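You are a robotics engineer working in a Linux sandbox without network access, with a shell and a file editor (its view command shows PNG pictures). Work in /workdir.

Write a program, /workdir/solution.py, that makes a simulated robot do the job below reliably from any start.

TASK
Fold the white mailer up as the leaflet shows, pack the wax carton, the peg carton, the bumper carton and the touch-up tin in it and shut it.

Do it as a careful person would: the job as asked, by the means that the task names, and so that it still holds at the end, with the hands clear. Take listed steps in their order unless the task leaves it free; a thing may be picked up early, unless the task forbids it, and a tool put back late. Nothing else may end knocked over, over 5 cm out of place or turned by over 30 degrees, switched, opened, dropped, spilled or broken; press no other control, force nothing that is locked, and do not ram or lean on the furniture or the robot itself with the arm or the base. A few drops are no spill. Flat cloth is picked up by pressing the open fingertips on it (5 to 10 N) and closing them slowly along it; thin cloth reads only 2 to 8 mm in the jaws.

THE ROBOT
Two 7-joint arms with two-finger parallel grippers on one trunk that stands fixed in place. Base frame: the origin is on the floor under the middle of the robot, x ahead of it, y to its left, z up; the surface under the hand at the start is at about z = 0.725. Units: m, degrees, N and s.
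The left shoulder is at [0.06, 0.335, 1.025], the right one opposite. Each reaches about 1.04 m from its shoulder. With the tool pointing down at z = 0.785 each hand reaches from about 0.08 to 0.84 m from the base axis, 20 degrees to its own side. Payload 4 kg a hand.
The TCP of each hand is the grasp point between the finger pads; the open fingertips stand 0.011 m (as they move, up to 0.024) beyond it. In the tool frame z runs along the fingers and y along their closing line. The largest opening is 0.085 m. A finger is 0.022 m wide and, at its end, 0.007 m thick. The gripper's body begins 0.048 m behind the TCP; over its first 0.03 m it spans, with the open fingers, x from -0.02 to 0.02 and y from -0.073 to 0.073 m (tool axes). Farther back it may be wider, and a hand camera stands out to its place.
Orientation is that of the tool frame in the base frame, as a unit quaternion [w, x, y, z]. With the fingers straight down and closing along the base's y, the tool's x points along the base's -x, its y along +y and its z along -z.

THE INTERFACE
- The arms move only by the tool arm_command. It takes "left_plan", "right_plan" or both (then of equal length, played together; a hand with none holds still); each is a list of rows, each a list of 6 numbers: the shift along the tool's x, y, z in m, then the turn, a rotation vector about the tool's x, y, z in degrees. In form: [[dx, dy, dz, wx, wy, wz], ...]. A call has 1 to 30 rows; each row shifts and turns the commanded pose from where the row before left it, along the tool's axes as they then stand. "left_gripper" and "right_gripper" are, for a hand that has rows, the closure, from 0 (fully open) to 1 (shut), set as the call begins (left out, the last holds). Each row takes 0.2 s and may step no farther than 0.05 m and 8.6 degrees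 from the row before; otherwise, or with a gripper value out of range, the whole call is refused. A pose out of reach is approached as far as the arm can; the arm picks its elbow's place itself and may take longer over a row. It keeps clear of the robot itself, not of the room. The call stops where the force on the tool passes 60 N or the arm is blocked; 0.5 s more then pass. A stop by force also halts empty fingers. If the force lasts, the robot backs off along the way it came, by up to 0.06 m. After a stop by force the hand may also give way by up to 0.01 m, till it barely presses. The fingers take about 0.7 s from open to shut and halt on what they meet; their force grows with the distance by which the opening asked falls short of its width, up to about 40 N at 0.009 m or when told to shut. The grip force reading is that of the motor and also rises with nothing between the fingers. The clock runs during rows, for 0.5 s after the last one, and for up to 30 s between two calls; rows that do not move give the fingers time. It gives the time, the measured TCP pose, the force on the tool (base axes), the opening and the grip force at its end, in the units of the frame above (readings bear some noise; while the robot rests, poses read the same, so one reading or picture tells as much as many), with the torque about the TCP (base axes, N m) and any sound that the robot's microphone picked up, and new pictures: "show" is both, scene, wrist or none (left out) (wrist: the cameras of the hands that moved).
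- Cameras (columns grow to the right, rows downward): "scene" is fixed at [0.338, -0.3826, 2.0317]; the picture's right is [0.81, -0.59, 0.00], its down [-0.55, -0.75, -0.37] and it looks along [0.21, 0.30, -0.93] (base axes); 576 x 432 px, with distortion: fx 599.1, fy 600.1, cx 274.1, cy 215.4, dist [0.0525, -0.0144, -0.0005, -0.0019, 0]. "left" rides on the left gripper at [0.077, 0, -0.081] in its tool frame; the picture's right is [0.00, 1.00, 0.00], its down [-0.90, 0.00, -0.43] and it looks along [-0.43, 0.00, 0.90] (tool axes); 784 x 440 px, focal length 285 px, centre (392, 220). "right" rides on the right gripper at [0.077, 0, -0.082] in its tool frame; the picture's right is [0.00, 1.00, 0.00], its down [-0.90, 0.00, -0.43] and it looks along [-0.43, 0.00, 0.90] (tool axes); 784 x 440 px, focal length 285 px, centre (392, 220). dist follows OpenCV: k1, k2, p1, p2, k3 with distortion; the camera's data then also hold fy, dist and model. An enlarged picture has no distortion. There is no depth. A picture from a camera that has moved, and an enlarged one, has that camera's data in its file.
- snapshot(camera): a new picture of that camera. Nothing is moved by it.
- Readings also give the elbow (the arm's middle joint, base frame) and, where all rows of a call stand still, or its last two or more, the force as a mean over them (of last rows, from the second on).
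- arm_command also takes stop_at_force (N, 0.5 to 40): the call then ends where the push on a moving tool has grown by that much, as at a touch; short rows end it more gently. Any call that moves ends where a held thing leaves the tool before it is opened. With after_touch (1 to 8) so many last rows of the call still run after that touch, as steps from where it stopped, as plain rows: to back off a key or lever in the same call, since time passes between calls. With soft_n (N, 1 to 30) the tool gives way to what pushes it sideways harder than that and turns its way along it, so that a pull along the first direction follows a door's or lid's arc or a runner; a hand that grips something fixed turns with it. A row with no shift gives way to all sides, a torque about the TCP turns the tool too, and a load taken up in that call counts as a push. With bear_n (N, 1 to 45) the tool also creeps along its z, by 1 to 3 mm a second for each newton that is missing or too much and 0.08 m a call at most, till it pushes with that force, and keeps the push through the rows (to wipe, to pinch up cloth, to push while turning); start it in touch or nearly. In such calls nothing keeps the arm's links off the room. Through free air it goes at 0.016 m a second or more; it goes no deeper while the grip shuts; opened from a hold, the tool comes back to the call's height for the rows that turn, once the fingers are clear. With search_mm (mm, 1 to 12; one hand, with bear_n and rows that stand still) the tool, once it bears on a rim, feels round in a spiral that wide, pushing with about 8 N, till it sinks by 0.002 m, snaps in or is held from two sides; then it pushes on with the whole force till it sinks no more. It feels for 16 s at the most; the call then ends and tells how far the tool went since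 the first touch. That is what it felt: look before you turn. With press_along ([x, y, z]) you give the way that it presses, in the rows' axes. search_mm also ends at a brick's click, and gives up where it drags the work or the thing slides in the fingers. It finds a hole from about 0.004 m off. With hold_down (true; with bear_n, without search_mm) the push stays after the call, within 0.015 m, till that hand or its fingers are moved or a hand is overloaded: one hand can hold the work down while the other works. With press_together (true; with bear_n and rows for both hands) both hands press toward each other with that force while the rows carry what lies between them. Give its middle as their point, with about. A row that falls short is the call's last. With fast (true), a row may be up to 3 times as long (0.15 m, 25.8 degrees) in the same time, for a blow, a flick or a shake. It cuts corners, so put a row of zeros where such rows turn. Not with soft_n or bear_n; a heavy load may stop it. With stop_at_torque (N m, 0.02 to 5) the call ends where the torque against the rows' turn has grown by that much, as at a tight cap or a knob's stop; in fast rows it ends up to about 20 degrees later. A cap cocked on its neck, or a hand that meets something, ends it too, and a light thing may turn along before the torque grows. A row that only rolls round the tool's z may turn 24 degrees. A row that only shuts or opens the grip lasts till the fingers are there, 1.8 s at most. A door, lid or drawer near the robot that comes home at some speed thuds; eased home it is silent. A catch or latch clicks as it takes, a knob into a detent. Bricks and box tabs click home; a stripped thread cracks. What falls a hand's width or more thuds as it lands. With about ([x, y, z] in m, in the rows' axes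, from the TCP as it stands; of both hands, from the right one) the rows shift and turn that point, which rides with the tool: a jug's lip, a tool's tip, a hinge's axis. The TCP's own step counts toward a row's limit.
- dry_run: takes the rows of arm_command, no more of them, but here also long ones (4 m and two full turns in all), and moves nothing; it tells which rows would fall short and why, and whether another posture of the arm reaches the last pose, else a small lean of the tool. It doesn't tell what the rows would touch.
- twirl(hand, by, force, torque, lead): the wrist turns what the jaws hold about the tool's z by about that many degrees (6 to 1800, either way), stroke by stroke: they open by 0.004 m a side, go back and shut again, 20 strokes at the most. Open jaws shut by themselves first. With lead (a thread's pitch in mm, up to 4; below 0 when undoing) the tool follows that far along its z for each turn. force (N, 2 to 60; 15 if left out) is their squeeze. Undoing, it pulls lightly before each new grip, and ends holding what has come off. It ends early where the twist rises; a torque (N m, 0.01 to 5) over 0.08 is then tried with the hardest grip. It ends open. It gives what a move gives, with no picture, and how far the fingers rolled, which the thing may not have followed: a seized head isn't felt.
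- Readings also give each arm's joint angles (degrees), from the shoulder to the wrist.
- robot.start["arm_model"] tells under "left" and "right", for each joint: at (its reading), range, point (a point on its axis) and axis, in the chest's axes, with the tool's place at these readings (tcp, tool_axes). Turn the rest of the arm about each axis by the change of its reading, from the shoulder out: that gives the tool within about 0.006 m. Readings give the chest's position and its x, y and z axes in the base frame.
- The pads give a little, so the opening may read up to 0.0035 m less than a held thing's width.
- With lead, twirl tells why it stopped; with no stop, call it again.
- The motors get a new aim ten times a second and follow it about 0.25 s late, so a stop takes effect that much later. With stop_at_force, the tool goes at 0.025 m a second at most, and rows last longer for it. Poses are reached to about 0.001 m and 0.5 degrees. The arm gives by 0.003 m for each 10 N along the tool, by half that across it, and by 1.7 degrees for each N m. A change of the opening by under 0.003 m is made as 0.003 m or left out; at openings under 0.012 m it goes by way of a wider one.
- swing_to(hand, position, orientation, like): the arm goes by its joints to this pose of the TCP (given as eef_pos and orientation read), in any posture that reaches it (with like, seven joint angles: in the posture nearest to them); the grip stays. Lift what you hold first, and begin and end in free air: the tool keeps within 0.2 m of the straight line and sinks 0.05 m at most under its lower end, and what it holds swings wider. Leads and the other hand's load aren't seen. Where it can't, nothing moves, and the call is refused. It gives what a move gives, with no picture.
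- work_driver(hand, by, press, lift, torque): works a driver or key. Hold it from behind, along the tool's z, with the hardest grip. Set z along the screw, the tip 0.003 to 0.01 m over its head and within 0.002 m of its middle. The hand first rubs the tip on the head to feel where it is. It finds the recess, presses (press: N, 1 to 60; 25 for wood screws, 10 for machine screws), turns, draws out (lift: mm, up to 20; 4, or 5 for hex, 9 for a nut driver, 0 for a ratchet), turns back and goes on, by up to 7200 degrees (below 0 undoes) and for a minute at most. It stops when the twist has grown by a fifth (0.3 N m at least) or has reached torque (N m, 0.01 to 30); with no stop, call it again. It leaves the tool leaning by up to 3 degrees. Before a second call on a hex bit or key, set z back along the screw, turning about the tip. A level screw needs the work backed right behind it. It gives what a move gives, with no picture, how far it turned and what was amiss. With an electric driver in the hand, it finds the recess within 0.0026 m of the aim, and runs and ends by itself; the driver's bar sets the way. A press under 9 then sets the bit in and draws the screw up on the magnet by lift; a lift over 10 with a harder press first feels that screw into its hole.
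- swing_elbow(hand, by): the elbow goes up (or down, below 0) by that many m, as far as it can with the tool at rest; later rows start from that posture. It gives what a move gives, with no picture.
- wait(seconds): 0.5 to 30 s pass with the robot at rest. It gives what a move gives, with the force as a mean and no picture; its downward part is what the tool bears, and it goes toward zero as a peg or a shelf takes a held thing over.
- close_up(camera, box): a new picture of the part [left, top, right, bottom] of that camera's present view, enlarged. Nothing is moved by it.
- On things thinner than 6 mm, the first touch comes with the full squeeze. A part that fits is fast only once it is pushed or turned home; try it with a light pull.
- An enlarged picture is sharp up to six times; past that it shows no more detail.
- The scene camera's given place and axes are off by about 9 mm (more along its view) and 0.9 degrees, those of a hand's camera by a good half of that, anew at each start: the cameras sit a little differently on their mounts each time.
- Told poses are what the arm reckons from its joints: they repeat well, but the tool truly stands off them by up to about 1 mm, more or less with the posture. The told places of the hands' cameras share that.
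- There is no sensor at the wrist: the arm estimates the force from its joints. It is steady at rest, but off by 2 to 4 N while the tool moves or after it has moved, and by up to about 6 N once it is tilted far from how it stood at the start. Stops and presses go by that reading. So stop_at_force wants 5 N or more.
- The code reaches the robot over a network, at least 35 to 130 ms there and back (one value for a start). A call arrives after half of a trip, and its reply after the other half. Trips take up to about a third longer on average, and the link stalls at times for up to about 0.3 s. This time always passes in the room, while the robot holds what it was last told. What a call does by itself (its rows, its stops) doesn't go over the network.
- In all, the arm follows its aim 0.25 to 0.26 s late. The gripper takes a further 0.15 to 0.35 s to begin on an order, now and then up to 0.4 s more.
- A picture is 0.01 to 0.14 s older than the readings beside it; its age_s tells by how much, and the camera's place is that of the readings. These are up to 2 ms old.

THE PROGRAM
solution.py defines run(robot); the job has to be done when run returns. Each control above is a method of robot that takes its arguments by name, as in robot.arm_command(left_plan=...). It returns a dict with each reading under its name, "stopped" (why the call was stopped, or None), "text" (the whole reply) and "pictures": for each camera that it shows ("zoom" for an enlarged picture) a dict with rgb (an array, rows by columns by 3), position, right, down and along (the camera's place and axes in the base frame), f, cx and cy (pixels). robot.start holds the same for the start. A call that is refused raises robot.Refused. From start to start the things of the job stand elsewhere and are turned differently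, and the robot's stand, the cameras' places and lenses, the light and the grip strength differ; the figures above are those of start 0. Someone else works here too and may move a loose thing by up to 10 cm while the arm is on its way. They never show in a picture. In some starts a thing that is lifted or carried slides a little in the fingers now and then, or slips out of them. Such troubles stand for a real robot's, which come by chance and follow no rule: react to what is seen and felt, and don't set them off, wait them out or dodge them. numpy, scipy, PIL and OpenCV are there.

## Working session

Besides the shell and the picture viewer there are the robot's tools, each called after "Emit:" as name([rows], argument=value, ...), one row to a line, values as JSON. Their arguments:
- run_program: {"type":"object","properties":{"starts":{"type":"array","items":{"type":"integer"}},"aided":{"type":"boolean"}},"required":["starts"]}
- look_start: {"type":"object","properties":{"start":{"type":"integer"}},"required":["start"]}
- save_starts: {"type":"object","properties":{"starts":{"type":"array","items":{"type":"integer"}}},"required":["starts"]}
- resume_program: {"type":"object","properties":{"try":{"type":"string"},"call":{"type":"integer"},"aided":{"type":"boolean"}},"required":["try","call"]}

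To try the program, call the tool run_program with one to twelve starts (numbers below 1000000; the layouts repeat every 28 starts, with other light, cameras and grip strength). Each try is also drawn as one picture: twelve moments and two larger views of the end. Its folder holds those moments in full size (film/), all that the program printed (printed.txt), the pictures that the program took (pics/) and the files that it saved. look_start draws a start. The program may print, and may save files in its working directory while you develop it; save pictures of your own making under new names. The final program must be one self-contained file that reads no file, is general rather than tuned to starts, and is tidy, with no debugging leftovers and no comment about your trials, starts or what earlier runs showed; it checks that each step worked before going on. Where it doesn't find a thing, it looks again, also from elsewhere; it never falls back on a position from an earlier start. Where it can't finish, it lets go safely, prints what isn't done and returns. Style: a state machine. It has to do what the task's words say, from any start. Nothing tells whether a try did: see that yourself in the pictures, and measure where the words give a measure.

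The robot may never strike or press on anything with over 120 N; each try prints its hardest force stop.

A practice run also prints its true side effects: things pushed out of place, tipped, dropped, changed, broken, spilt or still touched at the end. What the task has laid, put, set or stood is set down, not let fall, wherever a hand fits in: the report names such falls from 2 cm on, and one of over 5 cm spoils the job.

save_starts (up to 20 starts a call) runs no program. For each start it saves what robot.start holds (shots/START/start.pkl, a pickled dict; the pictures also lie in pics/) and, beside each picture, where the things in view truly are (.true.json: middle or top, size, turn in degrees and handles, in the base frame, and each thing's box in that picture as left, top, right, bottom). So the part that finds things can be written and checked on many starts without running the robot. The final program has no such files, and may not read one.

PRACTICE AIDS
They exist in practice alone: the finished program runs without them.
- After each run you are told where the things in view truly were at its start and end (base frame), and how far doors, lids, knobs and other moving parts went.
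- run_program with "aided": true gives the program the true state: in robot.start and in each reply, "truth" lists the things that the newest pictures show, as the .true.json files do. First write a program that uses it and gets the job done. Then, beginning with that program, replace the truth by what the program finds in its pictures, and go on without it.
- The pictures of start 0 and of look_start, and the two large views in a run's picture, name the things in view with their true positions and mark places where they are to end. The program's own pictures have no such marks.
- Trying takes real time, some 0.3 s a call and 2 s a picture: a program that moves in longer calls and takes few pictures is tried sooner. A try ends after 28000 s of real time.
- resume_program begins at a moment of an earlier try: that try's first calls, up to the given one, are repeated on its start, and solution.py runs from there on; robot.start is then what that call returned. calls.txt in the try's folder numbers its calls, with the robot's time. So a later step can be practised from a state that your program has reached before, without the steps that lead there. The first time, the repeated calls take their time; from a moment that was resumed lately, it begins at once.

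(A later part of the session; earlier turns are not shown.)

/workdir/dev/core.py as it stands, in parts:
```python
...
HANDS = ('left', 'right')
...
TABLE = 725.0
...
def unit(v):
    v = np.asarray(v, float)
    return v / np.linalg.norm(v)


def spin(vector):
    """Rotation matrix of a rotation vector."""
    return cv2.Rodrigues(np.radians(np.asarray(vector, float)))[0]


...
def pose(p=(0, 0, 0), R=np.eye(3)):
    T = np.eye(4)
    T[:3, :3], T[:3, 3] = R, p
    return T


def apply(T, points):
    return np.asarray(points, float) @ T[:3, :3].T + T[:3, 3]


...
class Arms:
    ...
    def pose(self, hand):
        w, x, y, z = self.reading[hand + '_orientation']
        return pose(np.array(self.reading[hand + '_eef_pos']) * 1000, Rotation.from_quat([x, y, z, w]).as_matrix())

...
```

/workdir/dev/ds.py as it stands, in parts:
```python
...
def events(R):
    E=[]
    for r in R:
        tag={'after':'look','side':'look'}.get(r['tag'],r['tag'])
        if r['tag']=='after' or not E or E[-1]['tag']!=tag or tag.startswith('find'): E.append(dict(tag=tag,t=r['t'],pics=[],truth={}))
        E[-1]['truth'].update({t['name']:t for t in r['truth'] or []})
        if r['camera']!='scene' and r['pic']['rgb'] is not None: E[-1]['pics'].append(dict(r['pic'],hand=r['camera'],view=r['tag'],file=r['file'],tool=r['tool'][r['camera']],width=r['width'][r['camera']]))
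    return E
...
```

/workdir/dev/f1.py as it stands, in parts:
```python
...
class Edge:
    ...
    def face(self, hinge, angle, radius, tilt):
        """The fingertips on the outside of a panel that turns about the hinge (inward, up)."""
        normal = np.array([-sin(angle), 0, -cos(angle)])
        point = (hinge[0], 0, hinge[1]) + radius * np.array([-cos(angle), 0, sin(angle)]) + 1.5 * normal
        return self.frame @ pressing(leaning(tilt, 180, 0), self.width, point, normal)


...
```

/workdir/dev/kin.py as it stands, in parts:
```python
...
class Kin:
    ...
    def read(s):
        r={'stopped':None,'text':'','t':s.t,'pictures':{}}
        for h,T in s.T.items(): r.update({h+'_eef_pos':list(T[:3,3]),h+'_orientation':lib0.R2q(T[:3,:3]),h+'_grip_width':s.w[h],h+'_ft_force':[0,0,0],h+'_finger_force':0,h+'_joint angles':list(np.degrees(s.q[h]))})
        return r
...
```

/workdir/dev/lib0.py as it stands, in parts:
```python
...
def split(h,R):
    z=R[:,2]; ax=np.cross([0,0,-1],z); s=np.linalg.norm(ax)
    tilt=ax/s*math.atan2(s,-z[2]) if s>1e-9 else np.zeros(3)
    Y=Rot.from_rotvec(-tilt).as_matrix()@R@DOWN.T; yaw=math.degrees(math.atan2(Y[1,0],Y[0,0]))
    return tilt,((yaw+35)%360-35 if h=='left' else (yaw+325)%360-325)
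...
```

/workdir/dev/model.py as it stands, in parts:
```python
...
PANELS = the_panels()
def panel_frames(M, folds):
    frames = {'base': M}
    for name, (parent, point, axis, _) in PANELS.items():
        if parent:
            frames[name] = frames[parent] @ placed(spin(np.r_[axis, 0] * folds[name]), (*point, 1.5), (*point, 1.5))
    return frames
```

View /tmp/a.png

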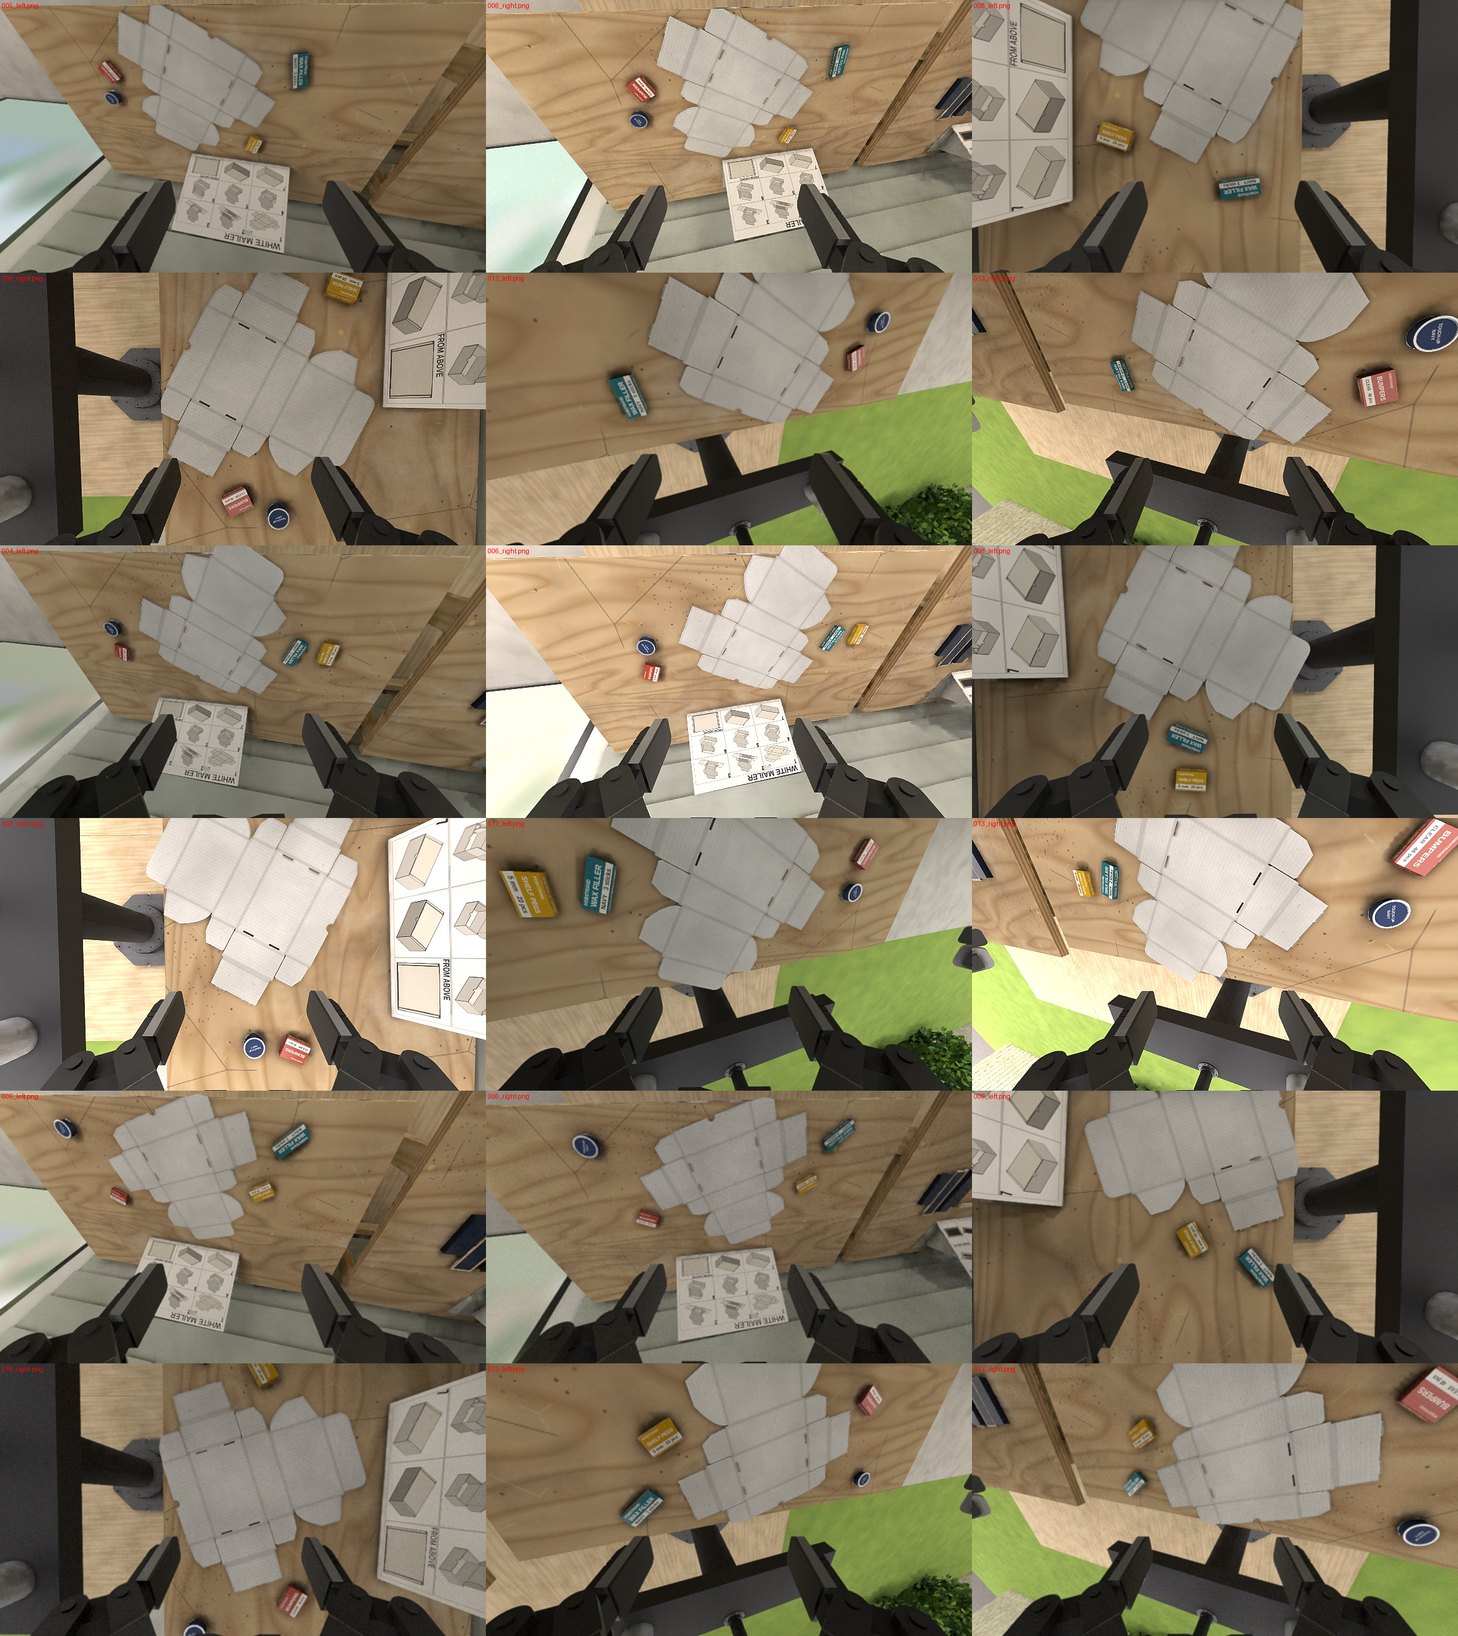

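```bash
cd /workdir/dev; sed -i "s/if r\['camera'\]!='scene' and/if r['camera'] in('left','right') and/" ds.py; python3 ds.py 044_start31 044_start40 044_start8 041_start12 041_start3 041_start8 039_start22 | cut -c1-100; cat > ev0.py <<'E'
import pickle,glob,os,sys,numpy as np,cv2,math
def load(files):
    g={}; exec(compile(''.join(open('/workdir/dev/'+f).read() for f in files),'sol','exec'),g); g.update(log=lambda *a:0,rep=lambda *a:0,OPT={}); return g
def run(n): return pickle.load(open(f'/tmp/ds/{n}.pk','rb'))
NAMES=sorted(os.path.basename(p)[:-3] for p in glob.glob('/tmp/ds/*.pk'))
def truth_folds(e): return {k[13:]:t['now'] for k,t in e['truth'].items() if 'now' in t}
def truth_pose(e):
    m=e['truth']['white mailer']; return m['centre'][0]*1000,m['centre'][1]*1000,m['yaw']
E
python3 - <<'E'
from ev0 import *
import collections
globals().update(load(['core.py','model.py']))
for n in ('047_start34','047_start36','047_start48','047_start55','045_start33','045_start47'):
    E=run(n); F=collections.defaultdict(float); out=[]
    for i,e in enumerate(E):
        F.update(truth_folds(e))
        if e['tag']!='look' or i not in(1,len(E)-4): continue
        x,y,w=truth_pose(e); fr=panel_frames(pose((x,y,725),spin((0,0,w))),F)
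        for p in e['pics']:
            C=np.linalg.inv(pose(p['position']*1000,np.column_stack([p[k] for k in('right','down','along')]))); m=np.zeros((440,784),np.uint8)
            for k,P in PANELS.items():
                q=apply(C@fr[k],[(a,b,1.5) for a,b in P[3]]); cv2.fillPoly(m,[np.int32(q[:,:2]/q[:,2:]*p['f']+(392,220))],1)
            rgb=p['rgb'].astype(float); t=(rgb[...,0]-rgb[...,2])/(rgb[...,0]+rgb[...,2]+8); V=rgb.mean(2)
            a=cv2.erode(m,np.ones((21,21)))>0; b=(cv2.dilate(m,np.ones((61,61)))>0)&(cv2.dilate(m,np.ones((25,25)))==0)
            out.append('%s card %d %d %d V%d wood %d %d %d V%d'%(p['hand'][0],*np.percentile(t[a]*100,[5,50,95]),np.median(V[a]),*np.percentile(t[b]*100,[25,50,90]),np.median(V[b])))
    print(n); print('  '+' | '.join(out[:4])); print('  '+' | '.join(out[4:]))
E=run('047_start34'); L=[e for e in E if e['tag']=='look']
ims=[cv2.resize(e['pics'][k]['rgb'][y:y+200,x:x+260],None,fx=3,fy=3,interpolation=cv2.INTER_CUBIC) for e,k,x,y in((L[10],1,260,50),(L[10],2,270,30),(L[-2],0,270,50),(L[-2],3,270,30))]
cv2.imwrite('/tmp/a.png',np.vstack([np.hstack(ims[:2]),np.hstack(ims[2:])])[...,::-1])
E
```

```text
044_start31 20 s6 l2 z0 l2 f1 l2 z0 l2 f1 l2 z0 l4 z0 l4 z0 l4 z0 l4 z0 l2
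044_start40 17 s6 l2 z0 l2 f1 f1 l2 z0 l4 z0 l4 z0 l4 z0 l4 z0 l2
044_start8 22 s6 l4 f1 l2 z0 l4 z0 l4 z0 l4 z0 l4 z0 l4 z0 l4 z0 l4 z0 l4 z0 l2
041_start12 5 s6 l4 f1 f1 l20
041_start3 7 s6 l4 f1 f1 l4 f1 l20
041_start8 4 s6 l4 f1 l24
039_start22 1 s2
047_start34
  l card 4 5 5 V142 wood 19 23 27 V107 | r card 5 6 7 V168 wood 21 24 28 V121 | l card 4 5 5 V138 wood 20 23 28 V104 | r card 5 6 6 V179 wood 21 24 28 V133
  l card -3 6 24 V136 wood 22 24 27 V93 | r card -5 6 38 V151 wood 24 25 29 V105 | l card -12 6 29 V140 wood 21 24 26 V101 | r card -9 6 43 V137 wood 22 25 28 V105
047_start36
  l card 2 3 3 V135 wood 16 22 25 V95 | r card 3 4 4 V233 wood 19 22 25 V175 | l card 3 3 3 V143 wood 18 21 25 V105 | r card 3 4 4 V228 wood 20 22 25 V166
  l card -2 3 19 V158 wood 18 21 26 V102 | r card -7 3 35 V244 wood 21 23 26 V155 | l card -11 3 27 V150 wood 15 21 25 V102 | r card -12 4 41 V231 wood 18 22 25 V157
047_start48
  l card 3 4 5 V150 wood 20 23 27 V109 | r card 3 3 5 V148 wood 19 22 26 V106 | l card 3 4 5 V161 wood 21 23 26 V119 | r card 2 3 4 V145 wood 20 23 27 V105
  l card 4 4 6 V147 wood 17 23 26 V110 | r card 3 4 6 V157 wood 20 23 26 V102 | l card 4 4 6 V137 wood 21 23 26 V113 | r card 3 4 6 V137 wood 19 23 26 V102
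047_start55
  l card 3 3 4 V189 wood 17 21 25 V147 | r card 2 3 3 V200 wood 18 21 25 V147 | l card 3 3 4 V170 wood 19 21 25 V128 | r card 2 3 3 V215 wood 18 21 24 V159
  l card 3 3 5 V179 wood 16 19 24 V144 | r card 0 2 4 V241 wood 15 19 24 V161 | l card 3 3 5 V156 wood 17 20 24 V132 | r card 0 2 4 V202 wood 17 19 23 V162
045_start33
  l card 0 0 0 V161 wood 14 18 21 V121 | r card -1 -1 0 V181 wood 12 17 21 V127 | l card 0 0 0 V160 wood 17 19 22 V115 | r card -1 -1 0 V169 wood 15 17 21 V119
  l card -9 0 17 V140 wood 14 18 21 V99 | r card -12 0 24 V164 wood 17 18 21 V115 | l card -15 0 22 V139 wood 13 18 21 V116 | r card -15 0 30 V142 wood 15 17 20 V107
045_start47
  l card -1 -1 0 V165 wood 12 17 20 V125 | r card 0 0 0 V161 wood 15 18 21 V117 | l card -1 -1 0 V172 wood 14 17 20 V127 | r card 0 0 0 V160 wood 14 18 21 V114
  l card -1 -1 0 V175 wood 11 16 20 V125 | r card 0 0 0 V204 wood 14 18 21 V132 | l card -1 -1 0 V157 wood 12 17 21 V122 | r card 0 0 0 V164 wood 15 18 21 V123
```

View /tmp/a.png

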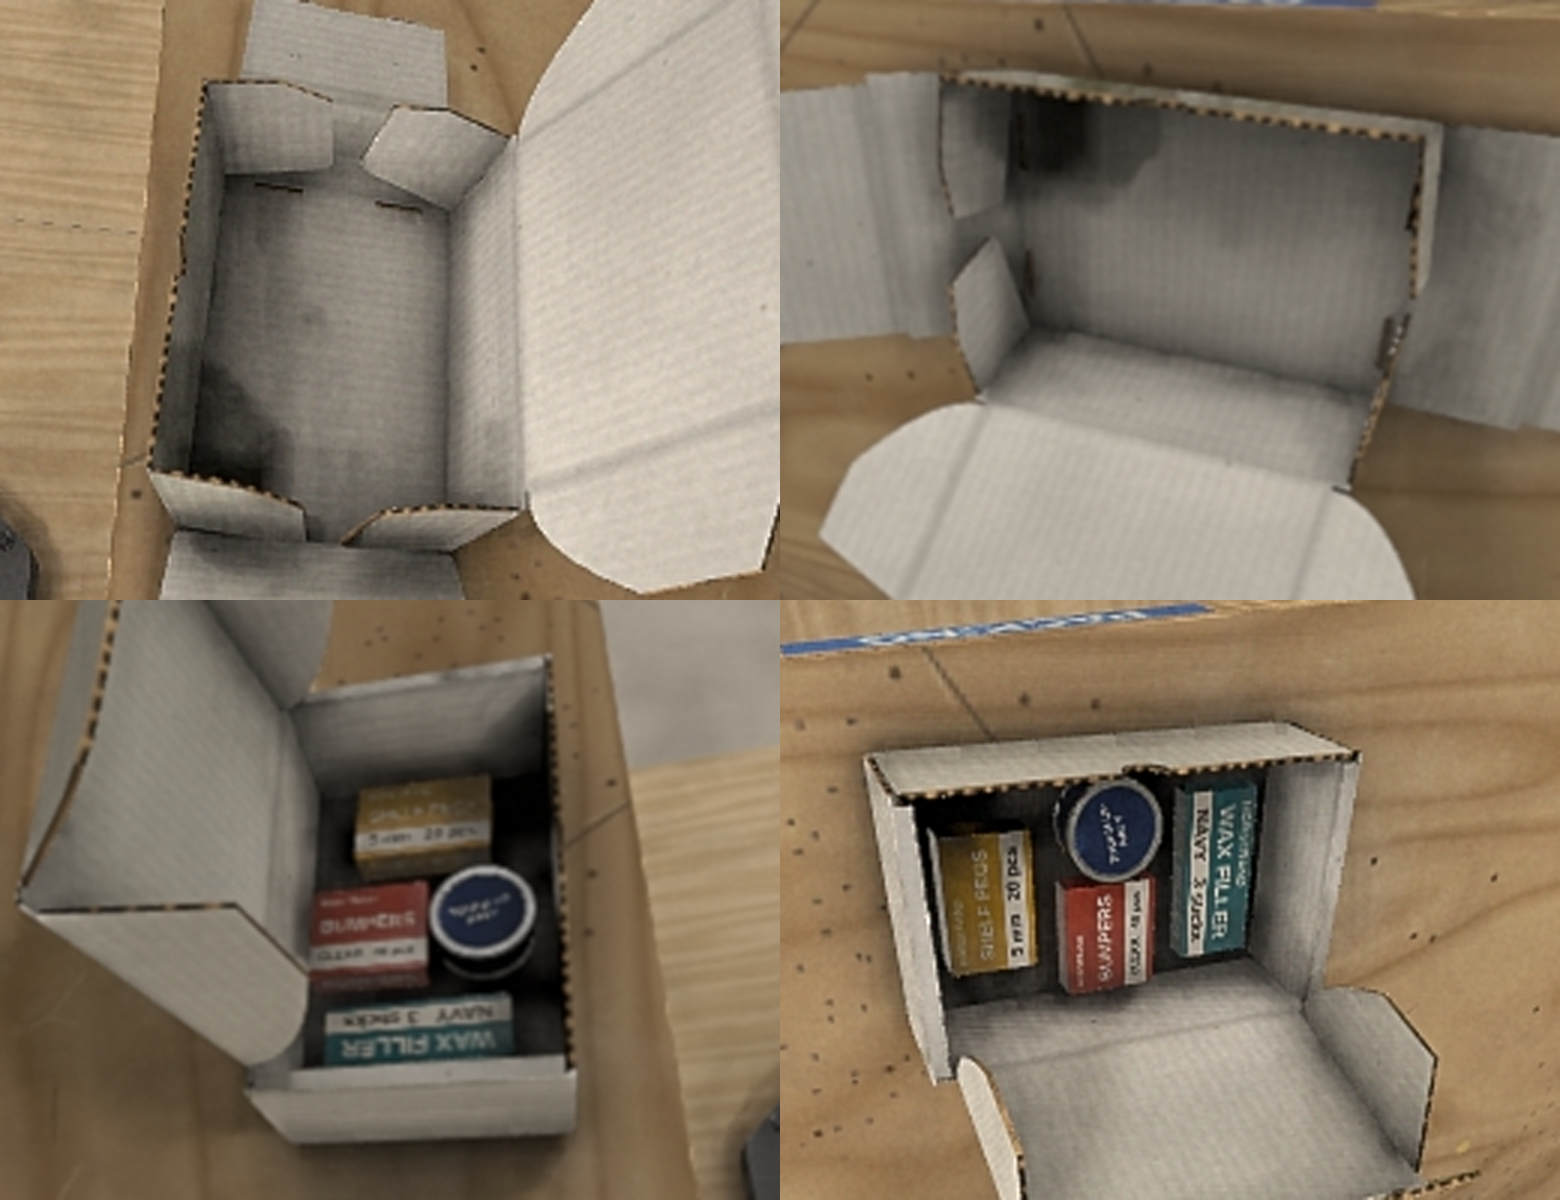

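```bash
cd /workdir/dev; cat > see.py <<'E'


# ---------------------------------------------------------------- pictures

def grown(mask, by):
    return cv2.dilate(mask.astype(np.uint8), cv2.getStructuringElement(cv2.MORPH_ELLIPSE, (2 * by + 1,) * 2)) > 0


def sampled(image, pixels):
    """The image's values at an array of pixel places, 0 outside the picture."""
    places = np.asarray(pixels, np.float32)
    values = cv2.remap(image, places.reshape(len(places), -1, 2), None, cv2.INTER_LINEAR)
    return values.reshape(places.shape[:-1] + image.shape[2:])


def table_grid(xs, ys, height=0):
    return np.stack([*np.meshgrid(xs, ys, indexing='ij'), np.full((len(xs), len(ys)), TABLE + height)], -1)


class View:
    """A hand camera's picture.  `mount` is how far the camera sits off its told place; all its views share that array."""

    def __init__(self, picture, mount):
        self.rgb, self.mount = picture['rgb'].astype(np.float32), mount
        self.told = pose(np.array(picture['position']) * 1000, np.column_stack([picture[k] for k in ('right', 'down', 'along')]))
        self.focus, self.middle = picture['f'], (picture['cx'] - .5, picture['cy'] - .5)
        self.clear = np.ones(self.rgb.shape[:2], np.float32)

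    @property
    def camera(self):
        return self.told @ pose(self.mount[:3], spin(self.mount[3:]))

    def pixels(self, points):
        camera = self.camera
        seen = (points - camera[:3, 3]) @ camera[:3, :3]
        return seen[..., :2] / np.maximum(seen[..., 2:], 1) * self.focus + self.middle

    def find_card(self):
        """The card is neutral and the wood is warm: `card` is 1 on card, -1 on colour and 0 where it is too dark to tell."""
        red, _, blue = cv2.split(self.rgb)
        tint = (red - blue) / (red + blue + 8)
        table = sampled(tint, self.pixels(table_grid(range(440, 860, 8), range(-330, 330, 8))))
        table = table[table != 0]
        neutral = np.median(table[table < np.percentile(table, 85) - .11])
        self.warmth = red - blue - neutral * (red + blue + 8)
        self.card = np.clip((.09 - abs(cv2.GaussianBlur(tint, (0, 0), .6) - neutral)) / .04, -1, 1)
        light = red + blue
        self.card *= np.clip(light / np.median(light[self.card > .9]) * 5 - 1, 0, 1)
        return self


# ---------------------------------------------------------------- the mailer in pictures

FOLDS = [name for name in PANELS if name != 'base' and 'wall top' not in name]
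CORNERS = [np.array([(x, y, 1.5) for x, y in panel[3]]) for panel in PANELS.values()]


def shape_frames(shape):
    """The panels' frames of a shape (x, y, yaw, FOLDS); a side's two top creases share the fold of its inner wall."""
    folds = dict(zip(FOLDS, shape[3:]))
    for side in HANDS:
        folds[side + ' wall top'] = folds[side + ' inner wall'] = folds[side + ' inner wall'] / 2
    return np.array(list(panel_frames(pose((*shape[:2], TABLE), spin((0, 0, shape[2]))), folds).values()))


def silhouette(view, frames, zoom=1):
    mask = np.zeros(np.multiply(view.clear.shape, zoom), np.uint8)
    corners = view.pixels(np.vstack([apply(F, points) for F, points in zip(frames, CORNERS)]))
    corners = np.int32(np.clip((corners + .5) * zoom - .5, -9000, 9000) * 16)
    for outline in np.split(corners, np.cumsum([len(points) for points in CORNERS[:-1]])):
        cv2.fillConvexPoly(mask, outline, 1, shift=4)
    return mask


def rim_points():
    """Points round every panel: the panel's number, the point, the rim's direction and whether it is cut or a crease."""
    rim = []
    for number, corners in enumerate(CORNERS):
        for a, b in zip(corners, np.roll(corners, -1, 0)):
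            count = round(np.linalg.norm(b - a) / 6)
            for share in (np.arange(count) + .5) / max(count, 1):
                point = a + (b - a) * share
                shared = sum(cv2.pointPolygonTest(np.float32(other[:, :2]), point[:2], True) > -.5 for other in CORNERS)
                rim.append((number, point, unit(b - a), shared < 2))
    return [np.array(column) for column in zip(*rim)]


RIM_PANEL, RIM, RIM_WAY, RIM_CUT = rim_points()


def rim_in_room(frames, camera):
    """The rim of the white faces as a camera sees it: a cut edge is brown, so there it lies on the nearer face."""
    F = frames[RIM_PANEL]
    points = np.einsum('nij,nj->ni', F[:, :3, :3], RIM) + F[:, :3, 3]
    facing = np.clip(np.einsum('ni,ni->n', F[:, :3, 2], camera[:3, 3] - points) / 20, -1, 1)
    return points + (1.5 * facing * RIM_CUT)[:, None] * F[:, :3, 2]


def find_rim(view, frames, reach):
    """Where the silhouette's rim is in a picture: the rim points found, their outward directions and how far out they are."""
    F = frames[RIM_PANEL]
    middle = np.einsum('nij,nj->ni', F[:, :3, :3], RIM) + F[:, :3, 3]
    at = view.pixels(middle)
    way = view.pixels(middle + np.einsum('nij,nj->ni', F[:, :3, :3], RIM_WAY)) - at
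    out = way[:, ::-1] * (1, -1) / (np.linalg.norm(way, axis=1, keepdims=True) + 1e-9)
    mask = silhouette(view, frames, 3)
    covered = lambda by: sampled(mask, (at + out * by + .5) * 3 - .5) > 0
    out[covered(2)] *= -1
    on_rim = covered(-1) & covered(-2.5) & ~covered(.8) & ~covered(2) & ~covered(3.5)
    steps = np.arange(-reach - 2, reach + 2.1, .5)
    line = at[:, None] + out[:, None] * steps[:, None]
    card, warmth = sampled(view.card, line), sampled(view.warmth, line)
    drop = card[:, :-6] - card[:, 6:]
    edge = drop.argmax(1)
    rise = np.maximum(np.diff(warmth), 0) ** 2 * (abs(np.arange(len(steps) - 1) - edge[:, None] - 2.5) < 4)
    found = on_rim & (drop.max(1) > 1.3) & (sampled(view.clear, line).min(1) > .9) & (rise.sum(1) > 0)
    place = rise[found] @ (steps[1:] - .25) / rise[found].sum(1)
    crease = 1.5 * view.focus / np.linalg.norm(middle - view.camera[:3, 3], axis=1) * ~RIM_CUT
    return found, out[found], (at * out).sum(1)[found] + place - crease[found], found.sum() / max(1, (on_rim & (sampled(view.clear, at) > .9)).sum())


def fit_rim(views, shape, spread, mounts=(), reaches=(4, 4, 2, 2, 2)):
    """Move a shape, each number by about its `spread`, and the cameras' mounts too, till its rim lies on the pictured one."""
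    values = np.concatenate([shape, *mounts])
    usual = np.concatenate([shape, *np.zeros_like(mounts)])
    spread = np.concatenate([spread, *[(6, 6, 8, .7, .7, .7)] * len(mounts)])
    free = np.flatnonzero(spread)

    def use(values):
        for mount, part in zip(mounts, values[len(shape):].reshape(-1, 6)):
            mount[:] = part
        return shape_frames(values[:len(shape)])

    def misses(values):
        frames = use(values)
        return np.concatenate([(view.pixels(rim_in_room(frames, view.camera)[found]) * out).sum(1) - place
                               for view, (found, out, place, _) in zip(views, rims)])

    for reach in reaches:
        frames = use(values)
        rims = [find_rim(view, frames, reach) for view in views]
        miss = misses(values)
        slopes = np.array([misses(values + .05 * step) - miss for step in np.eye(len(values))[free]]).T / .05
        off, change = (values - usual)[free] / spread[free], np.zeros(len(free))
        for _ in range(4):
            weight = .5 / (1 + ((miss + slopes @ change) / (reach / 4)) ** 2)
            change = -np.linalg.solve(slopes.T * weight @ slopes + np.diag(spread[free] ** -2.), slopes.T * weight @ miss + off / spread[free])
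        values[free] += change
    miss = misses(values)
    DBG.update(rims=rims, miss=miss)
    return values[:len(shape)], np.mean([rim[3] for rim in rims]) * np.mean(abs(miss) < 1) if len(miss) else 0


def locate(views, shape, yaws, reach):
    """Search the table for a shape of known folds, by its silhouette cast on the table's plane."""
    best, cell = (-np.inf, shape), 4
    xs, ys = (np.arange(-900, 900, cell) + middle for middle in shape[:2])
    grid = table_grid(xs, ys)
    maps = [sampled(view.card * view.clear, view.pixels(grid)) for view in views]
    cut = slice(reach // cell, -(reach // cell))
    for yaw in yaws:
        frames = shape_frames(np.r_[shape[:2], yaw, shape[3:]])
        score = 0
        for view, cast in zip(views, maps):
            mask = sampled(silhouette(view, frames), view.pixels(grid[cut, cut])) > 0
            score = score + cv2.matchTemplate(cast, np.float32(2 * mask) - grown(mask, 3), cv2.TM_CCORR)
        shift = np.array(np.unravel_index(score.argmax(), score.shape)) * cell - reach
        if score.max() > best[0]:
            best = score.max(), np.r_[shape[:2] + shift, yaw, shape[3:]]
    return best[1]
DBG={}
E
cat > ev1.py <<'E'
from ev0 import *
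import time,collections
g=load(['core.py','model.py','see.py']); globals().update({k:v for k,v in g.items() if not k.startswith('__')})
np.set_printoptions(precision=1,suppress=True,linewidth=170)
def draw(views,shape,out='/tmp/a.png',cols=2,z=2,box=(200,0,600,330)):
    ims=[];fr=shape_frames(shape)
    for v in views:
        x0,y0,x1,y1=box; im=cv2.resize(np.uint8(v.rgb*(.6+.4*v.clear[...,None]))[y0:y1,x0:x1],None,fx=z,fy=z,interpolation=cv2.INTER_CUBIC).copy()
        f,o,p,_=find_rim(v,fr,2); px=v.pixels(rim_in_room(fr,v.camera))
        for q,ok in zip(px,f): cv2.circle(im,tuple(np.int32(((q-(x0,y0)+.5)*z-.5)*8)),8 if ok else 4,(0,255,0) if ok else (255,0,0),-1,shift=3)
        ims.append(im)
    cv2.imwrite(out,np.vstack([np.hstack(ims[i:i+cols]) for i in range(0,len(ims),cols)])[...,::-1])
def exact_pose(e):
    # flat blank: fit the pose to all listed parts' middles
    x,y,w=truth_pose(e); A=[(0,0)];B=[(x,y)]
    for k,t in e['truth'].items():
        if k[13:] in MID: A.append(MID[k[13:]]); B.append(np.array(t['centre'][:2])*1000)
    A,B=np.array(A),np.array(B); a,b=A-A.mean(0),B-B.mean(0); w=math.degrees(math.atan2((a[:,0]*b[:,1]-a[:,1]*b[:,0]).sum(),(a*b).sum()))
    return np.r_[B.mean(0)-spin((0,0,w))[:2,:2]@A.mean(0),w]
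def mids():
    S=collections.defaultdict(list)
    for n in NAMES:
        e=run(n)[0]; x,y,w=truth_pose(e)
        for k,t in e['truth'].items():
            if 'now' in t: S[k[13:]].append((np.array(t['centre'][:2])*1000-(x,y))@spin((0,0,w))[:2,:2])
    return {k:np.mean(v,0) for k,v in S.items()}
MID={k:(np.min(P[3],0)+np.max(P[3],0))/2 for k,P in PANELS.items() if 'wall' in k or k=='lid'}
if __name__=='__main__':
    if 'mid' in sys.argv:
        for k,v in mids().items(): print(k,v,MID.get(k),end=' | ')
    for n in NAMES:
        E=run(n); t0=time.time(); mounts={h:np.zeros(6) for h in HANDS}
        V=[View(p,mounts[p['hand']]).find_card() for p in E[0]['pics']]
        s=locate(V[:2],np.r_[600.,0,0,np.zeros(14)],range(-180,180,4),240); t1=time.time(); s0=s.copy()
        sp=np.r_[30,30,10,np.zeros(14)]
        s,q=fit_rim(V,s,sp,list(mounts.values()),(14,12,8,6,4,2,2,2))
        T=exact_pose(E[0]); d=s[:3]-T
        print(n,'coarse',s0[:3]-T,'fine %.1f %.1f %.2f q%.2f rms%.2f n%d'%(*d,q,DBG['miss'].std(),len(DBG['miss'])),*mounts.values(),'%.1fs %.1fs'%(t1-t0,time.time()-t1))
    draw(V,s,box=(100,0,700,330),z=1,cols=2)
E
python3 ev1.py mid
```

```text
back wall [ -0.3 100.8] [  0.  100.4] | left inner wall [-216.8   -0.9] [-216.5    0. ] | right back ear [134.7  99.5] None | right outer wall [142.5   0.5] [142.3   0. ] | left wall top [-179.8   -0.6] [-179.7    0. ] | right wall top [179.9   0.7] [179.7   0. ] | lid [ -1.1 199.6] [  0.  199.2] | front wall [   0.4 -100.2] [   0.  -100.8] | left back ear [-135.2   98.8] None | left outer wall [-142.5   -0.4] [-142.3    0. ] | right lid wing [121.5 201.4] None | right front ear [135.2 -99.5] None | right inner wall [216.6   0.1] [216.5   0. ] | left front ear [-134.9  -99.4] None | left lid wing [-120.7  201.2]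 None | 039_start22 coarse [  -4.   -3. -104.] fine -2.1 -2.5 -102.65 q0.90 rms0.45 n599 [ 1.  -0.2  5.7 -0.3  0.2 -0. ] [-0.2 -0.5 -4.4  0.1 -0.1 -0. ] 1.8s 0.1s
041_start12 coarse [-0.1  0.7 -0.3] fine -0.1 -0.3 -0.13 q0.87 rms0.60 n1556 [-0.   2.  -3.2  0.1  0.1  0.1] [ -9.2   4.9 -10.7  -0.    0.1   0.4] 1.8s 0.3s
041_start3 coarse [2.2 0.2 0.8] fine -1.6 -0.3 -0.17 q0.89 rms0.59 n1574 [ 0.8 -2.1  5.7  0.5 -0.4 -0.3] [ 0.6 -2.1  5.1 -0.2 -0.3  0.3] 1.8s 0.3s
041_start8 coarse [ 7.4 -5.  -2.2] fine -0.0 0.6 -0.11 q0.86 rms0.58 n1541 [ 3.2 -4.6 -3.3  0.2  0.6 -0.6] [-5.6 -3.9 -4.3 -0.1 -0.  -0.1] 1.7s 0.3s
044_start31 coarse [2.2 4.2 0.8] fine -1.4 2.1 -0.08 q0.88 rms0.60 n1577 [ 1.3  1.1 -5.4 -0.1 -0.4  0.5] [  3.4  -0.7 -11.7   0.3  -0.4   0.8] 1.7s 0.3s
044_start40 coarse [-4.1  0.7 -0.3] fine 0.2 0.2 0.03 q0.86 rms0.59 n1551 [-2.   4.  16.7  0.1 -0.3  0.2] [  6.5   2.7 -17.1   0.1  -0.3   0.2] 1.7s 0.3s
044_start8 coarse [ 7.4 -5.  -2.2] fine 0.1 0.6 -0.09 q0.85 rms0.57 n1540 [ 2.3 -4.8 -3.2  0.2  0.6 -0.6] [-5.5 -3.5 -4.2 -0.  -0.  -0.1] 1.6s 0.3s
045_start31 coarse [2.2 4.2 0.8] fine -1.5 2.1 -0.13 q0.90 rms0.56 n1577 [-0.7  2.1 -5.2 -0.  -0.3  0.6] [  3.6  -0.6 -11.7   0.3  -0.4   0.8] 1.7s 0.3s
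045_start33 coarse [ -2.4 -12.2   0.5] fine 1.5 0.7 -0.13 q0.82 rms0.63 n1502 [ 1.8 -1.1  2.1  0.2  1.1  0.1] [ 6.1  2.5  0.1 -0.6  0.2 -0.2] 1.7s 0.3s
045_start47 coarse [ 1.  -5.6  1.7] fine 0.5 0.4 -0.54 q0.84 rms0.64 n1624 [  1.8   6.4 -10.5   0.3  -0.    0. ] [ 5.8  3.3 -6.4  0.4 -0.2  0.5] 1.9s 0.3s
047_start34 coarse [-2.3 -3.2  1.8] fine -1.8 0.7 -0.28 q0.87 rms0.64 n1554 [-2.1 -0.6 15.9  0.  -0.5  0.6] [-0.8 -9.4  2.7 -0.6 -0.1  0.7] 2.0s 0.3s
047_start36 coarse [ 3.4 -1.   1.8] fine 0.7 0.8 -0.02 q0.83 rms0.62 n1509 [ 0.8  3.3 -1.5  0.2  0.7  0.3] [ 0.5 -2.4 -5.7 -0.3 -0.4  0.2] 2.0s 0.3s
047_start48 coarse [ 4.  -2.6  0.5] fine -1.1 0.5 -0.20 q0.87 rms0.60 n1593 [ 5.8  0.6  4.3  0.3  0.2 -0. ] [ 1.3 -2.  -5.8  0.2 -0.2  0. ] 2.0s 0.3s
047_start55 coarse [ 1.9 -0.8 -0.3] fine -0.3 -0.9 0.27 q0.80 rms0.68 n1526 [-1.2 -1.2  3.4  0.2  0.5 -0.2] [-6.6 -2.4 -4.4  0.1  0.1  0.1] 1.8s 0.3s
```

```bash
cd /workdir; ls; ls dev; wc -l dev/*.py; cat dev/mk.sh
```

```text
__pycache__
dev
log.txt
pics
runs
shots
solution.py
start0
aided.py
aims.txt
core.py
dat.py
dbg.py
ds.py
ev0.py
ev1.py
f1.py
f2.py
job.py
kin.py
kplan.py
last.sh
lib0.py
log.txt
lrun.py
lsim.py
mk.sh
model.py
mont.py
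old
p1.py
r.py
rect.py
res.py
see.py
show.sh
t1.py
   51 dev/aided.py
  209 dev/core.py
   12 dev/dat.py
   48 dev/dbg.py
   19 dev/ds.py
    8 dev/ev0.py
   39 dev/ev1.py
  301 dev/f1.py
   95 dev/f2.py
  210 dev/job.py
   57 dev/kin.py
   19 dev/kplan.py
  152 dev/lib0.py
   24 dev/lrun.py
  179 dev/lsim.py
   37 dev/model.py
   14 dev/mont.py
  133 dev/p1.py
    2 dev/r.py
   20 dev/rect.py
    6 dev/res.py
  171 dev/see.py
   11 dev/t1.py
 1817 total
#!/bin/bash
cd /workdir/dev; cat "$@" > ../solution.py; python3 -m py_compile ../solution.py && echo built
```

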